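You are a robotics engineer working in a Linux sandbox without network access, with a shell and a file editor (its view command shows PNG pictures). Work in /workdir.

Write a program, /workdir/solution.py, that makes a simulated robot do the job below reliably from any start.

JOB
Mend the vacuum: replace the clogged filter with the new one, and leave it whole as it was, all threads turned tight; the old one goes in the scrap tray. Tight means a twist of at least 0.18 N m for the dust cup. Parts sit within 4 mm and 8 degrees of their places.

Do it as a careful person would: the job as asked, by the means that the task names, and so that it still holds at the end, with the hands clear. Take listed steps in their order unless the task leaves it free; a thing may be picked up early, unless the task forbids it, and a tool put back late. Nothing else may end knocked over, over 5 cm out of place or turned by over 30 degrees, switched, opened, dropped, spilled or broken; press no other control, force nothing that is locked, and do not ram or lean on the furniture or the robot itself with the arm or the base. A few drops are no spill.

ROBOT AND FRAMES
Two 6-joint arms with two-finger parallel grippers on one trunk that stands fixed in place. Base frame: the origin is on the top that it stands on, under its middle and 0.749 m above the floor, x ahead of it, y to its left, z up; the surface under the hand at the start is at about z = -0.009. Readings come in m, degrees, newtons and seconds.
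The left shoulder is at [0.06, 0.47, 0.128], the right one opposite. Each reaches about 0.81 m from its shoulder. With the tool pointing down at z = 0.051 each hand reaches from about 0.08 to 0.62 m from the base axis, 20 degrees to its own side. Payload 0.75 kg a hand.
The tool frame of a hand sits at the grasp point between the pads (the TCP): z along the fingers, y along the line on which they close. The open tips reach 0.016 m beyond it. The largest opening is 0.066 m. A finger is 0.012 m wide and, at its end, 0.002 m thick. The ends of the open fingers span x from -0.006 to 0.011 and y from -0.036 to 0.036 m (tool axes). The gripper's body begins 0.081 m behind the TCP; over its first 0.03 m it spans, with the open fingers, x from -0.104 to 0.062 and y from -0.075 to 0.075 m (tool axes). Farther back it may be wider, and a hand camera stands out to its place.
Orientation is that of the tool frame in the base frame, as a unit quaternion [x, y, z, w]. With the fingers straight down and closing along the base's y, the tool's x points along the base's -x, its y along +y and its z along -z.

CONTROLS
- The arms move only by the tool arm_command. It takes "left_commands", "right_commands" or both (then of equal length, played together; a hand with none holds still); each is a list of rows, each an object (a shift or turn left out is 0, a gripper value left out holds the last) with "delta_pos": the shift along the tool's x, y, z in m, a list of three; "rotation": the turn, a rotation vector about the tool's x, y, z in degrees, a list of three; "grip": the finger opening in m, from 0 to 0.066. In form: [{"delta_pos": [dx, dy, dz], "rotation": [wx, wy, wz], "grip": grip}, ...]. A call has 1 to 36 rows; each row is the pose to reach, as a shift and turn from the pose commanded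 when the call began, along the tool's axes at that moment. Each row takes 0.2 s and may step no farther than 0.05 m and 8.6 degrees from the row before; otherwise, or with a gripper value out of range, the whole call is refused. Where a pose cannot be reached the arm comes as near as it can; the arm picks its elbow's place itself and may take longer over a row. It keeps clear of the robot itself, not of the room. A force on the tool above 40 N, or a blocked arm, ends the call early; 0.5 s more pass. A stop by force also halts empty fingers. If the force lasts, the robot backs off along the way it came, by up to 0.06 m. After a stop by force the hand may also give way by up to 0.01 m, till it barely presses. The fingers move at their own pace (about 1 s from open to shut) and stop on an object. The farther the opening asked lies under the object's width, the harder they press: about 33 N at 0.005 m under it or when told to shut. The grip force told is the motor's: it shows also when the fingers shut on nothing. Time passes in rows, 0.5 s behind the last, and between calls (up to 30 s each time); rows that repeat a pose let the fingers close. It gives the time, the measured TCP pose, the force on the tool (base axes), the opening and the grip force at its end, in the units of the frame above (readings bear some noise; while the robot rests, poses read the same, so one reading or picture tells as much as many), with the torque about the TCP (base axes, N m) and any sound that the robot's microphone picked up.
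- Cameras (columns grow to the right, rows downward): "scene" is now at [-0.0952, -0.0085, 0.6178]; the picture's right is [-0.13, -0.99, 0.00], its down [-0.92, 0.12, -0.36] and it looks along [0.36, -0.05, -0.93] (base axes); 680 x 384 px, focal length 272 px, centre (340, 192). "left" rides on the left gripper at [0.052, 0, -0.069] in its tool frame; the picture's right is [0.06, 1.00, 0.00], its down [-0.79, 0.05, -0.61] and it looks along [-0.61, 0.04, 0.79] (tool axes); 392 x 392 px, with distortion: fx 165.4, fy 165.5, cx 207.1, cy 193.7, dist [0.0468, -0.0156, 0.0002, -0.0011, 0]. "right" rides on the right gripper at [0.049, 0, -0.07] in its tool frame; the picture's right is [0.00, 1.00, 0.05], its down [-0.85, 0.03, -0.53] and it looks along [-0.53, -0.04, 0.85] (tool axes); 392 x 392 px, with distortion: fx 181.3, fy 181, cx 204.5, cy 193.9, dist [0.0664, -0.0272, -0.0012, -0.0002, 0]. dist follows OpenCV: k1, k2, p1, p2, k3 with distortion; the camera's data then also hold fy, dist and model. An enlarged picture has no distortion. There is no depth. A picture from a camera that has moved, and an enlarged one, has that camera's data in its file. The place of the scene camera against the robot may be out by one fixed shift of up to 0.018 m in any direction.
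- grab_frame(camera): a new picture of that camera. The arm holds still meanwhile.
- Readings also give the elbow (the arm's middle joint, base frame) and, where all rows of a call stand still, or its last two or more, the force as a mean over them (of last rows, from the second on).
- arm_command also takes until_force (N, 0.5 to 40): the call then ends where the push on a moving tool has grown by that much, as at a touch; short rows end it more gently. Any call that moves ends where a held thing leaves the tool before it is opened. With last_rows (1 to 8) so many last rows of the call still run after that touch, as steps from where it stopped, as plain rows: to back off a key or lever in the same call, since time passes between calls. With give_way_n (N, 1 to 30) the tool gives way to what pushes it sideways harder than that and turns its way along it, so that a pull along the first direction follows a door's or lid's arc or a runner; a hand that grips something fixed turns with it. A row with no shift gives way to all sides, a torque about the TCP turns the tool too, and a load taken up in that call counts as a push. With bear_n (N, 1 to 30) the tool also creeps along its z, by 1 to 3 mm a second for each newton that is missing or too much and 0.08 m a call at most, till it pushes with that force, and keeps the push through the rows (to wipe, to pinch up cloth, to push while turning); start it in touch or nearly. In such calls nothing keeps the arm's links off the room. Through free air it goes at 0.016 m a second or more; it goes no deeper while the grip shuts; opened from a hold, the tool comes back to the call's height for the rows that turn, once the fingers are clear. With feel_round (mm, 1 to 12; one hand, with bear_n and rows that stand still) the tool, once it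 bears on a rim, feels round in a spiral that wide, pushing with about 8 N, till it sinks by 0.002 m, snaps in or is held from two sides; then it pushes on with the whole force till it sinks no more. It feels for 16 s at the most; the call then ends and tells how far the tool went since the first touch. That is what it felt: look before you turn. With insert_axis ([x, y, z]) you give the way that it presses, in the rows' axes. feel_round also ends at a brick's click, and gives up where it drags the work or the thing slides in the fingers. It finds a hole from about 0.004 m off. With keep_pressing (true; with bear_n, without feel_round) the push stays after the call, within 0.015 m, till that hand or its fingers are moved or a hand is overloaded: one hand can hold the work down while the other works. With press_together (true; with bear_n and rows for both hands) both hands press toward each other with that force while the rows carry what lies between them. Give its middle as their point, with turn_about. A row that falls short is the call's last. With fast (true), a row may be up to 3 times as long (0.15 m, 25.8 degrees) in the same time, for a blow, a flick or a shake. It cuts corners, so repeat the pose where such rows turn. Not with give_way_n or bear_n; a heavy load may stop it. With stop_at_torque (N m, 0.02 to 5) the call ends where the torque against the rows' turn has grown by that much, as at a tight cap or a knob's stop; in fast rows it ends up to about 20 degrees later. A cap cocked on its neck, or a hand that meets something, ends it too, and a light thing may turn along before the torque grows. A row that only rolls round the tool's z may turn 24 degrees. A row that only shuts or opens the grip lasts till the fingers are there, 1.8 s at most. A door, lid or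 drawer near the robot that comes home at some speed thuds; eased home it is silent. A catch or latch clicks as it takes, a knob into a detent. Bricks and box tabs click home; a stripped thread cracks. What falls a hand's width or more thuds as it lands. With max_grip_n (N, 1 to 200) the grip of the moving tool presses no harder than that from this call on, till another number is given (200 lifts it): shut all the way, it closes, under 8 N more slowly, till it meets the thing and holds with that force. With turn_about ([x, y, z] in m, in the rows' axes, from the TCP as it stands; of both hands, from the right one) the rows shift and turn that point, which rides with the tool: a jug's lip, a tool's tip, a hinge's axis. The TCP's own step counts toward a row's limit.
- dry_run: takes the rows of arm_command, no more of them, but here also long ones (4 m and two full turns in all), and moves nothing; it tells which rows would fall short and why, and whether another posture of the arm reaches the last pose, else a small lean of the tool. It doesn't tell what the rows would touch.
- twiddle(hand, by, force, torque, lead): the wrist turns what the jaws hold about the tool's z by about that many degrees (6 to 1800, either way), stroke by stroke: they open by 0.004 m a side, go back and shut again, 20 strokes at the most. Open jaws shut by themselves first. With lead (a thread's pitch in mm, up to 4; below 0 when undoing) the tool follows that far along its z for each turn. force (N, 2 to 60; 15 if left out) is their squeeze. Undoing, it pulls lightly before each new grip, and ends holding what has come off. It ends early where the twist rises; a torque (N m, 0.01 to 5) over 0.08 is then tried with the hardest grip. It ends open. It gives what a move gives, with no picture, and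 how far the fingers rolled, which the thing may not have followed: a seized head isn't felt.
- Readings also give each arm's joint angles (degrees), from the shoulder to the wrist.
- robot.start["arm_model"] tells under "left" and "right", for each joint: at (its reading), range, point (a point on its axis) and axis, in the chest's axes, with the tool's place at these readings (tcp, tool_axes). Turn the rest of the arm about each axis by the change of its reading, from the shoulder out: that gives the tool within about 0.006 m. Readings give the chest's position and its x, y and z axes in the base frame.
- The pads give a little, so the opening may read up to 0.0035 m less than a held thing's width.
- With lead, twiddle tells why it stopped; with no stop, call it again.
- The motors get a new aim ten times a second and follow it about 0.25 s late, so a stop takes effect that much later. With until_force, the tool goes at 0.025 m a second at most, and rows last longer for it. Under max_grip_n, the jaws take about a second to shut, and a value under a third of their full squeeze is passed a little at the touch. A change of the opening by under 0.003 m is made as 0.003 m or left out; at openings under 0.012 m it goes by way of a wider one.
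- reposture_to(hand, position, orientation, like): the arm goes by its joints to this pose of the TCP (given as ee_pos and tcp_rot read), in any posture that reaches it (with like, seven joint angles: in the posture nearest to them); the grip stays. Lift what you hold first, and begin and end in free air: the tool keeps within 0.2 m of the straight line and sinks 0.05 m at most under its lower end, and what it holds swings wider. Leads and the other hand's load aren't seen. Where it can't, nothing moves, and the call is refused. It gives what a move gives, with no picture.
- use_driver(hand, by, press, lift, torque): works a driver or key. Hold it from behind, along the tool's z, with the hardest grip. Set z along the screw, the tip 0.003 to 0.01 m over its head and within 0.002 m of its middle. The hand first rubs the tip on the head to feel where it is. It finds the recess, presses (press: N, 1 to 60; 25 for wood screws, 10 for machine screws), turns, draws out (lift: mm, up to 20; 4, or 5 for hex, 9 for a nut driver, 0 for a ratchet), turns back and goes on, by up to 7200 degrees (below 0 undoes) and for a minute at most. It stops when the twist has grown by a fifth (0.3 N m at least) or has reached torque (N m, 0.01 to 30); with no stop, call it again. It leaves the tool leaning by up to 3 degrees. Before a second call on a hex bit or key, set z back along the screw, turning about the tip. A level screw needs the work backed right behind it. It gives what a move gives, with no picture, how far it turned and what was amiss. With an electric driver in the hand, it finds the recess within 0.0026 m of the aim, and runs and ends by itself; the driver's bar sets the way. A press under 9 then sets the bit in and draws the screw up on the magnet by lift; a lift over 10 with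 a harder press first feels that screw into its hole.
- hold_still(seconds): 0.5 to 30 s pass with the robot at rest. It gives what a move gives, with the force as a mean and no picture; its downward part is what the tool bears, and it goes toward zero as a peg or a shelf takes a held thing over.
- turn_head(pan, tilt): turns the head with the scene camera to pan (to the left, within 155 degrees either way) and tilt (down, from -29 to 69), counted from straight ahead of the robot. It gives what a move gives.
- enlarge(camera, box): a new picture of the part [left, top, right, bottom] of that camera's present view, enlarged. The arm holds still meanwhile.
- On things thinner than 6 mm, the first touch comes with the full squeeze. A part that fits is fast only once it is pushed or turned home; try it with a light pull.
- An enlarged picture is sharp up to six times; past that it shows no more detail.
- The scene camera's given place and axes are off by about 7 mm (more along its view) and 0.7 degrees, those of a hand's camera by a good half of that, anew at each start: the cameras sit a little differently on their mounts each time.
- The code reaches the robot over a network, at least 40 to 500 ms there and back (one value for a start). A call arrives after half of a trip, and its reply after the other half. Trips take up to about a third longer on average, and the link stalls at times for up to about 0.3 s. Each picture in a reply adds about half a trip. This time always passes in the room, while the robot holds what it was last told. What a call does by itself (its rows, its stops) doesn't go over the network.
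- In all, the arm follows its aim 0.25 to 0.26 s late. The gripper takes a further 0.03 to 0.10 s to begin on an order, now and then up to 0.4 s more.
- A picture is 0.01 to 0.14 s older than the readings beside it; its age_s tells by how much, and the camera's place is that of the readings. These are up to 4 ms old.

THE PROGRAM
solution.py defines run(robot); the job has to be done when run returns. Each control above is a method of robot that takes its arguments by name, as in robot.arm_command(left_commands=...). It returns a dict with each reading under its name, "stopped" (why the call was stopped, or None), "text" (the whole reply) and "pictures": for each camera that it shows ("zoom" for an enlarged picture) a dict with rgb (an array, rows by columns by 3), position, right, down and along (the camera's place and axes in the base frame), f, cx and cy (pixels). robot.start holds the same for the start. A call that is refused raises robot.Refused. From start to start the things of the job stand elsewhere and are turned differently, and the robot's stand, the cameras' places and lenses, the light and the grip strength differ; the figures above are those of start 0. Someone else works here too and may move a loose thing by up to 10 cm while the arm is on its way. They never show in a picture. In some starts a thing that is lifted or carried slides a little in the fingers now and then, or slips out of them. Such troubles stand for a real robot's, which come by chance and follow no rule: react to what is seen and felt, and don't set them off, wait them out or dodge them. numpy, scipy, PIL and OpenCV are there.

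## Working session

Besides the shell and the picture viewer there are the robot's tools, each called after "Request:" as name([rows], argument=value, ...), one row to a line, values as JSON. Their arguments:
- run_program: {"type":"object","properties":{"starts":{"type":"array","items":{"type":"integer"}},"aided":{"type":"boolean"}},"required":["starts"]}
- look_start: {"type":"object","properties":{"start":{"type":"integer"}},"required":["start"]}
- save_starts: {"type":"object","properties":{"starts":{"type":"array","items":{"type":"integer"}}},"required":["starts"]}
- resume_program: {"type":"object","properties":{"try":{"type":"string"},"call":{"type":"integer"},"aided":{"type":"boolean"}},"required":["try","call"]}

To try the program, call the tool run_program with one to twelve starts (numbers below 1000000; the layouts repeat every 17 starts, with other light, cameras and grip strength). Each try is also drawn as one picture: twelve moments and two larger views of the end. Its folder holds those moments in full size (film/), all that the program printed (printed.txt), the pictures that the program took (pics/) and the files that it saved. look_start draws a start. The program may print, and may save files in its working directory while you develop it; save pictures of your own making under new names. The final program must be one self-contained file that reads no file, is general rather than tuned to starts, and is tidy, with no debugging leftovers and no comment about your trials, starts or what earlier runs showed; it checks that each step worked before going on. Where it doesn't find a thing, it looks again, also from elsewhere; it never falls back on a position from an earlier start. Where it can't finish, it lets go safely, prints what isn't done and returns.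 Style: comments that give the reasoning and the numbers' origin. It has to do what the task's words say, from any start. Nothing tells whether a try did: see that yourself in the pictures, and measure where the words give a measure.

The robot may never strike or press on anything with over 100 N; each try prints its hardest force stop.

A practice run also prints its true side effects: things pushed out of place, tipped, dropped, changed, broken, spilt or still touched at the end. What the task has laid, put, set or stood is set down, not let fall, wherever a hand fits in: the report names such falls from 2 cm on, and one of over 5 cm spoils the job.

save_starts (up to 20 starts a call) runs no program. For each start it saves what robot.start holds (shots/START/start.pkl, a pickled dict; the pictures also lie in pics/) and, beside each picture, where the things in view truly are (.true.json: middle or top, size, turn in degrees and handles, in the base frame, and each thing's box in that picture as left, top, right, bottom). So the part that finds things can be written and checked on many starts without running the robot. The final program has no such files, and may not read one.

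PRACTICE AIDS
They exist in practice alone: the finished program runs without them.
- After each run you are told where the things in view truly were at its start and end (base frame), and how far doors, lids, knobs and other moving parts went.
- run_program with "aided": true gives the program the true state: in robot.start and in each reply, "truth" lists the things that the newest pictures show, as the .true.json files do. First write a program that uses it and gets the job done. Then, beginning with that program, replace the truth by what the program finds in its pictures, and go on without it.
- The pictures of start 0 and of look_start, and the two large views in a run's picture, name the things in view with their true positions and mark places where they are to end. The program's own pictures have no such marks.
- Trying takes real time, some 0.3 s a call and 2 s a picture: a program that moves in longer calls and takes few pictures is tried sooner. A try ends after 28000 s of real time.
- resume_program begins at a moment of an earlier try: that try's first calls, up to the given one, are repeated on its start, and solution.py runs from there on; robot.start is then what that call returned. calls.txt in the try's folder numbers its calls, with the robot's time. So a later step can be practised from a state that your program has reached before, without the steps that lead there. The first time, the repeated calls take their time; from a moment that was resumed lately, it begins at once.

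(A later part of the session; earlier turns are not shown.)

View /tmp/m_051_start352.png

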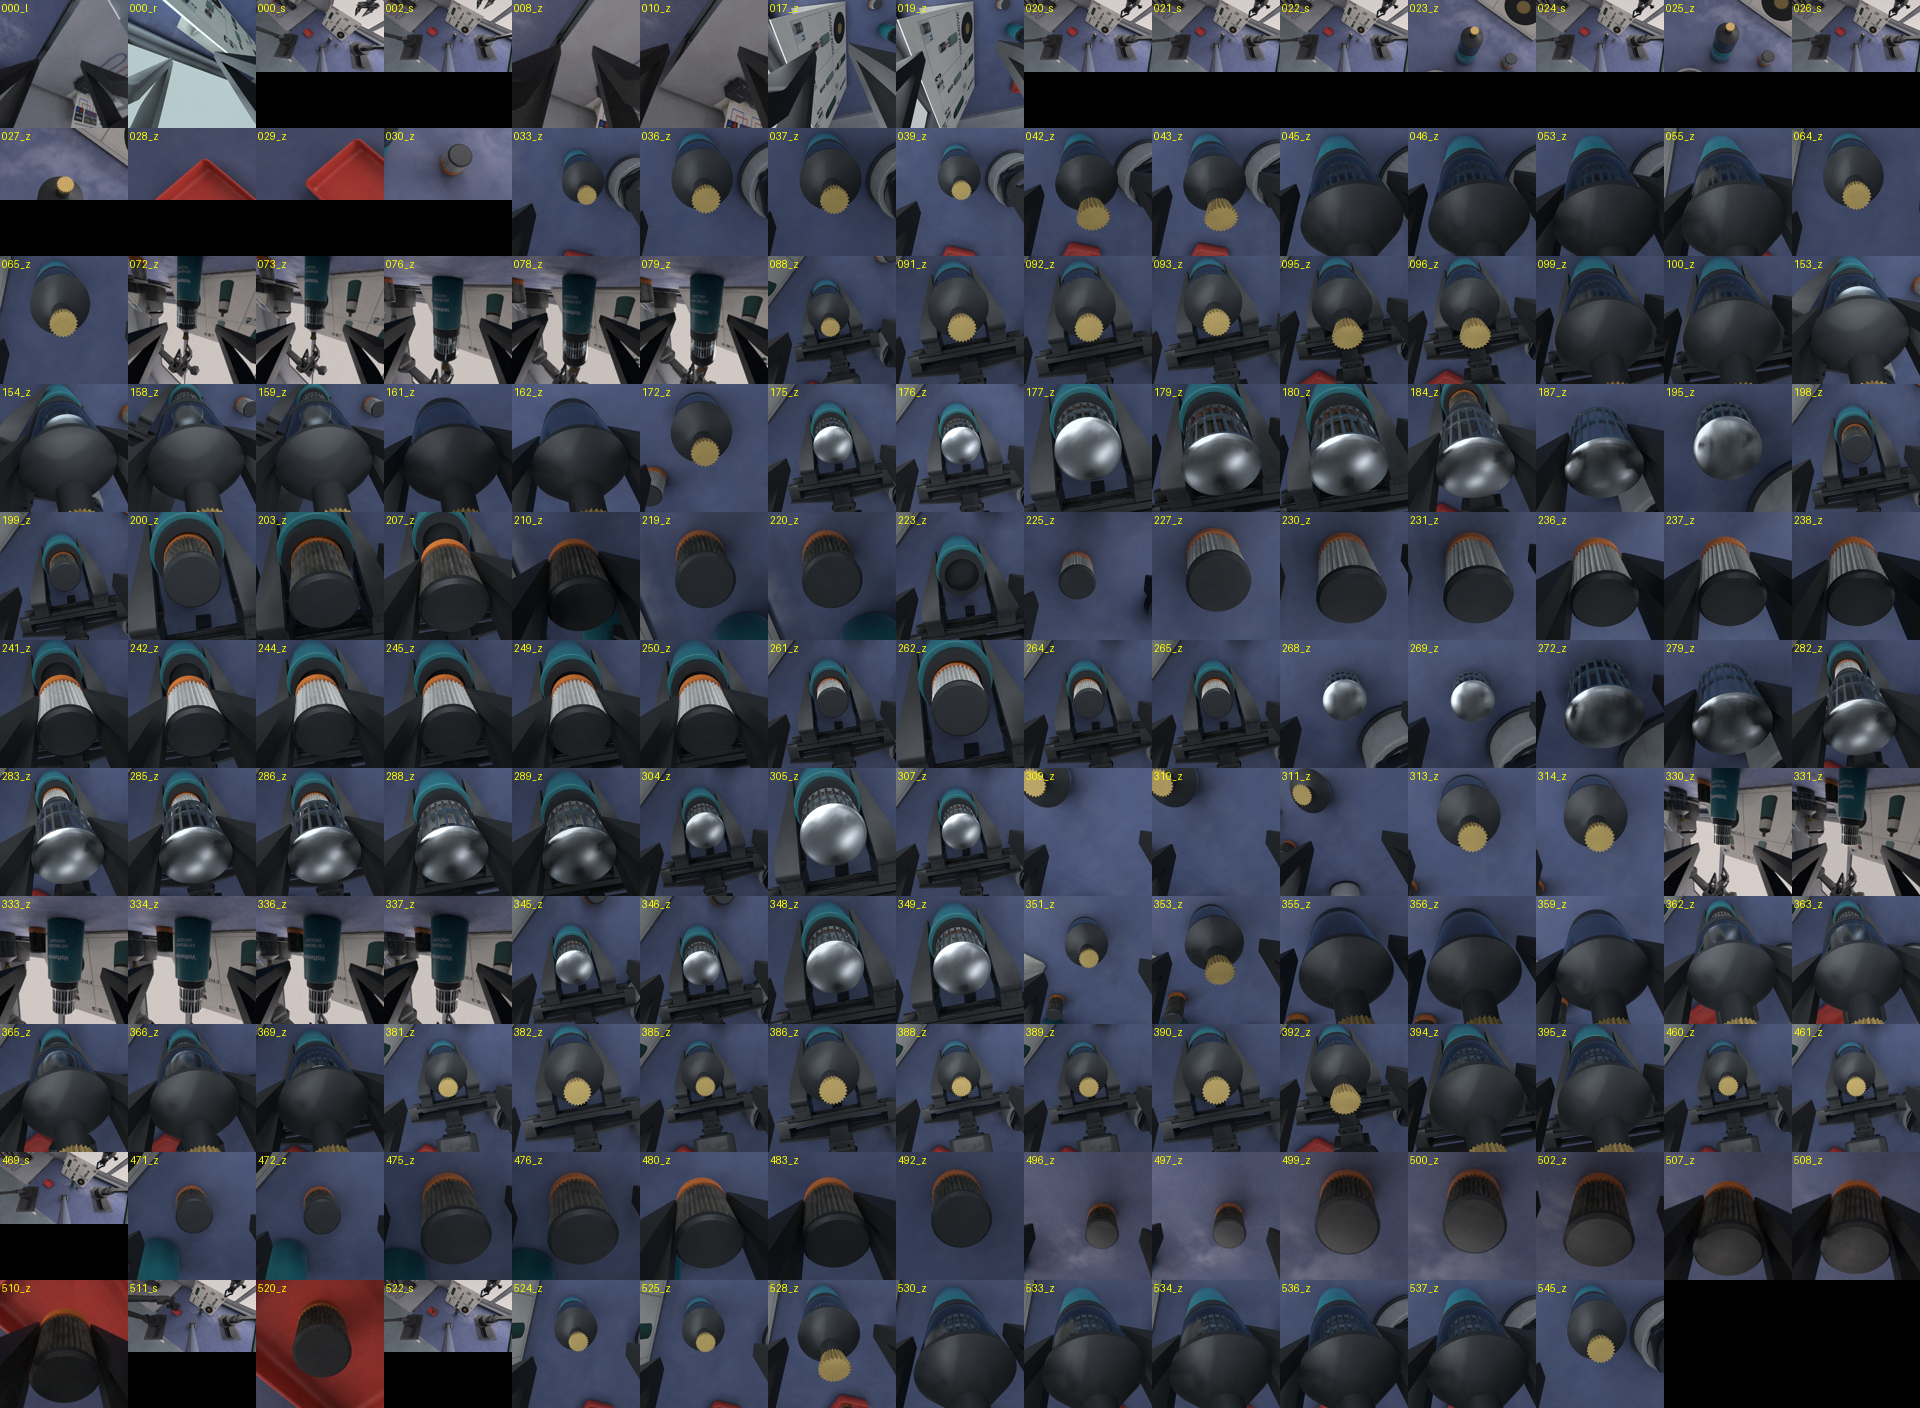

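View /tmp/m_051_start360.png

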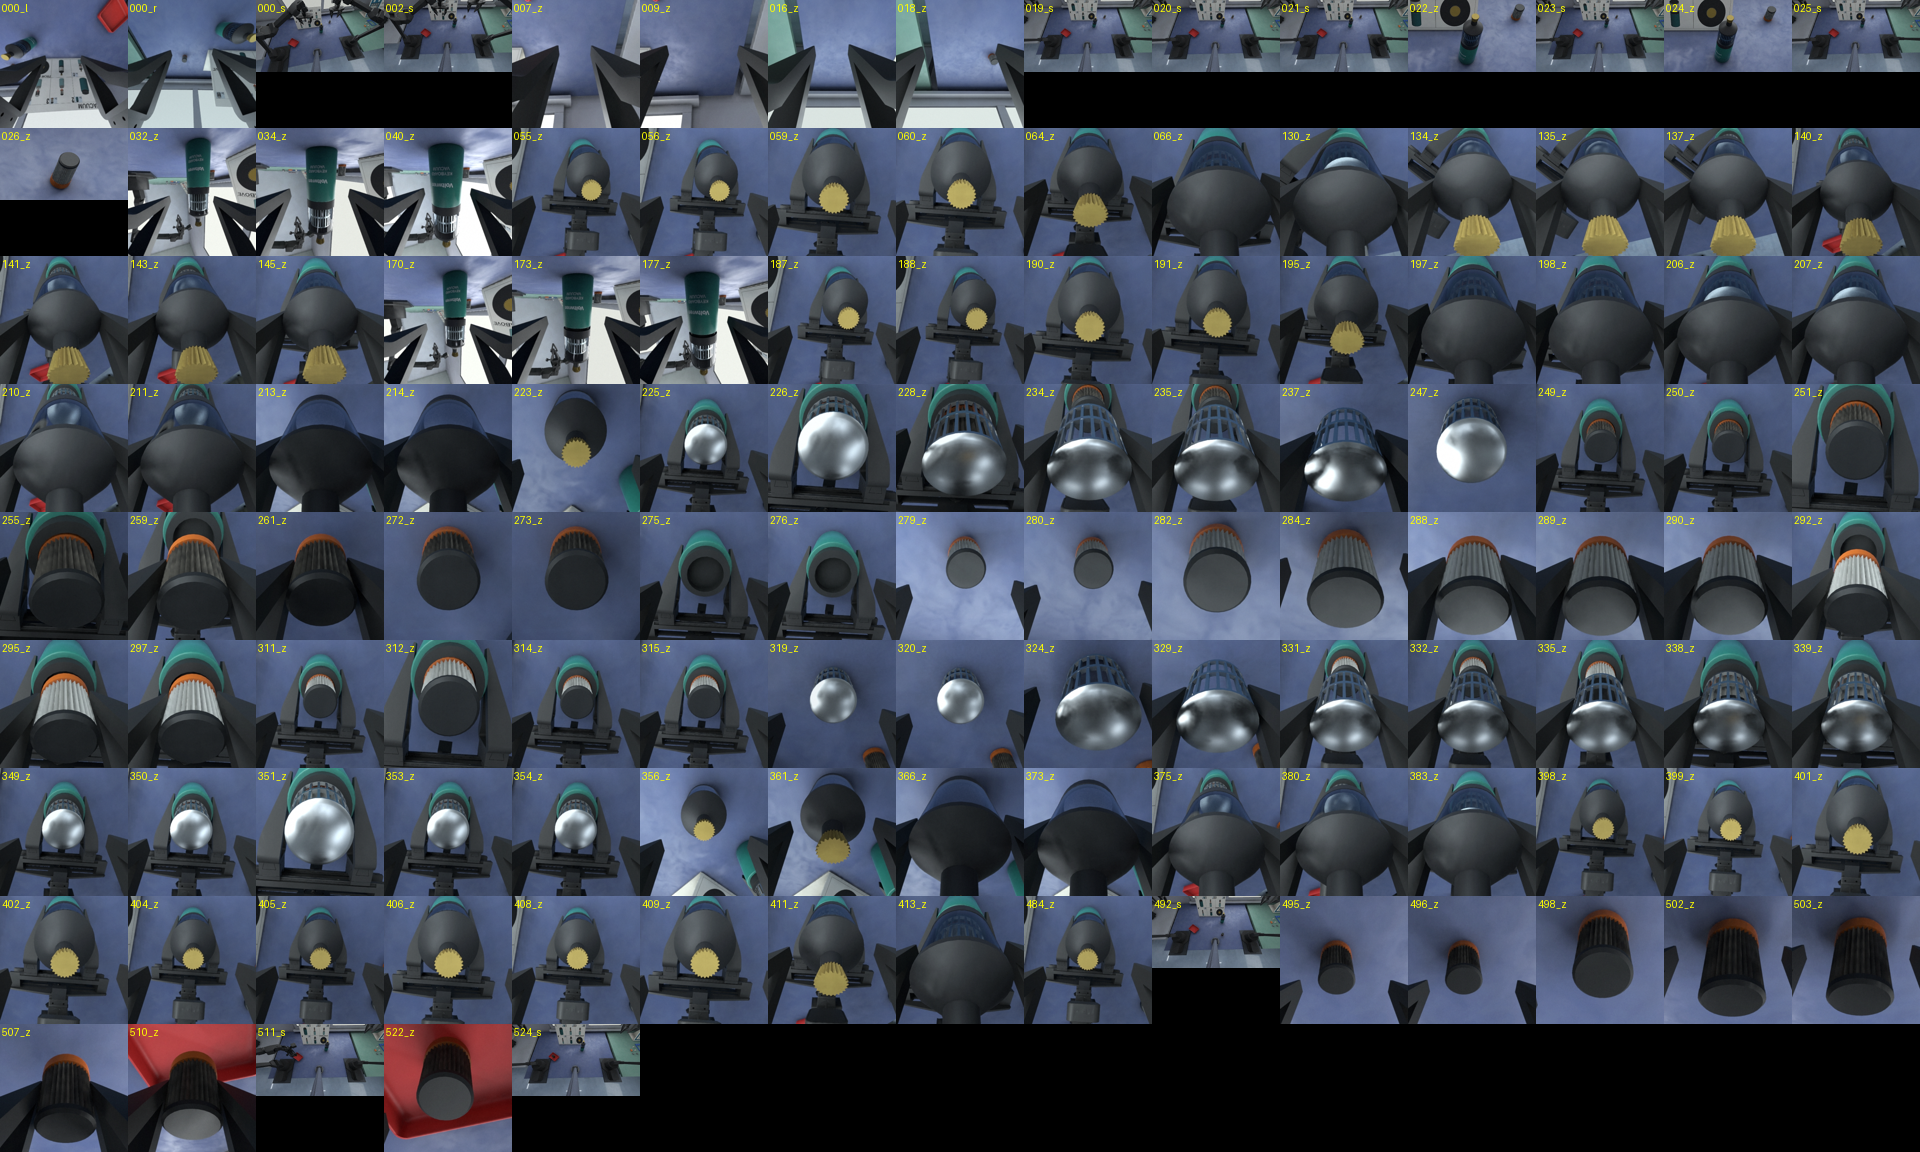

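View /tmp/m_052_start365.png

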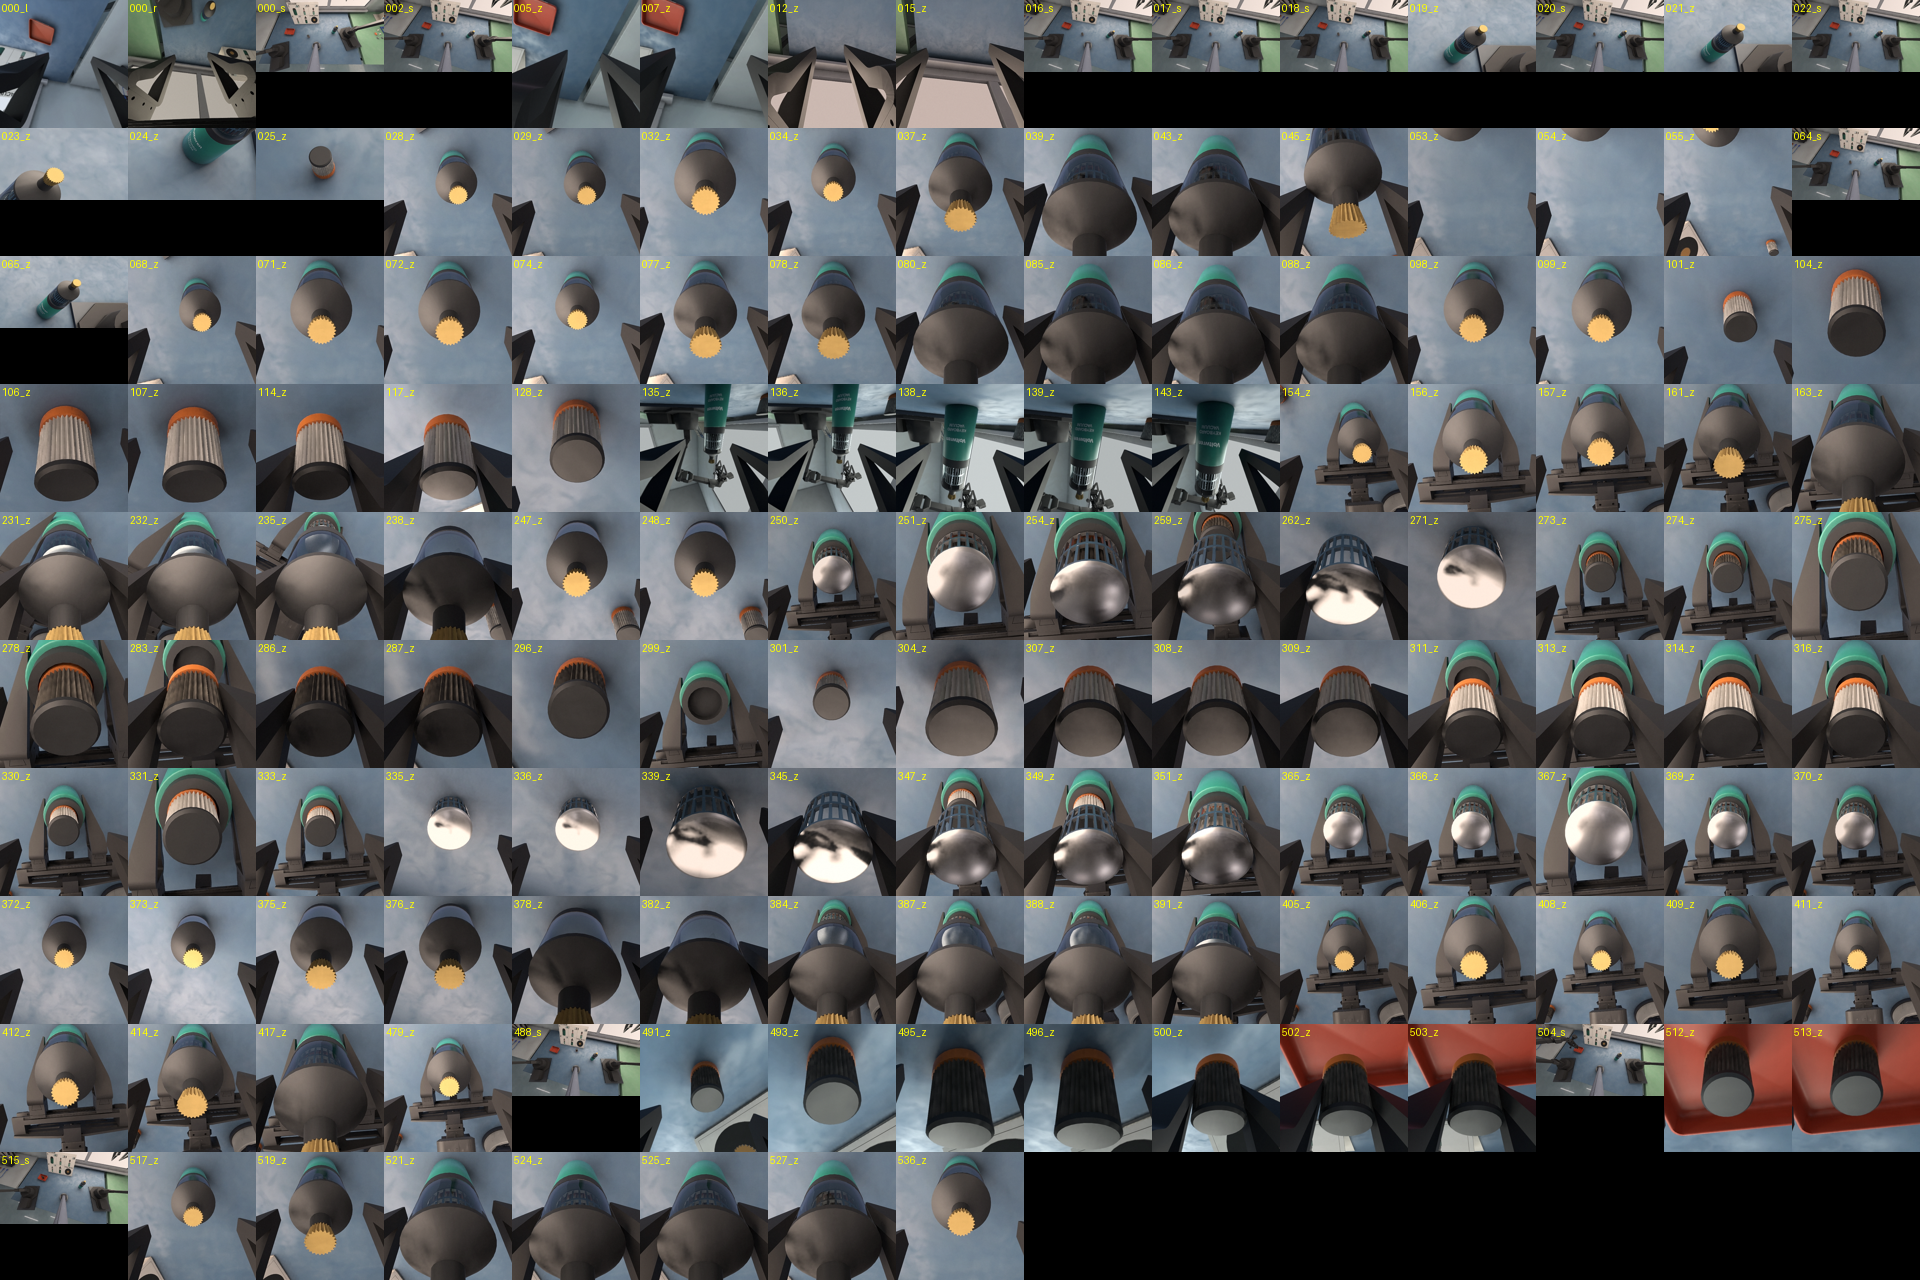

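View /tmp/m_051_start358.png

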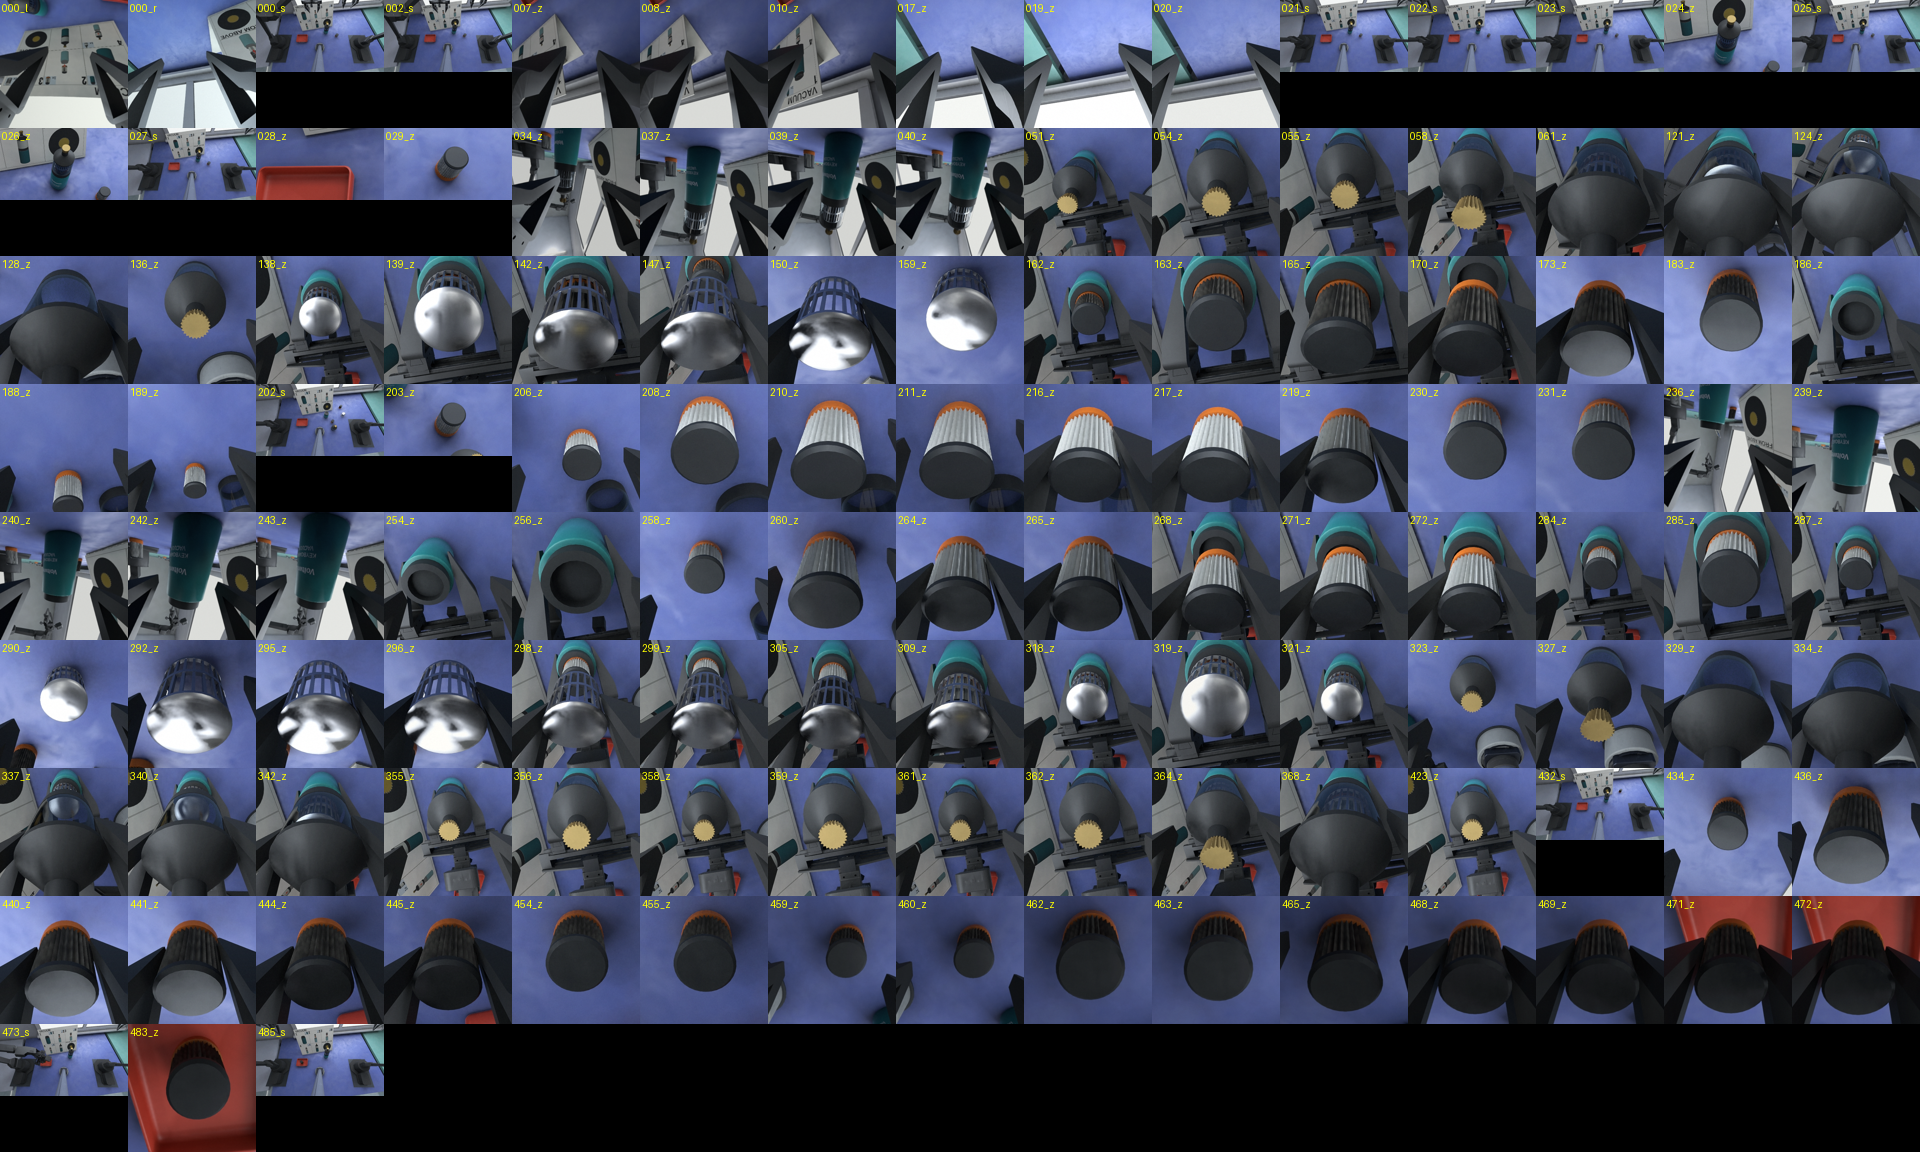

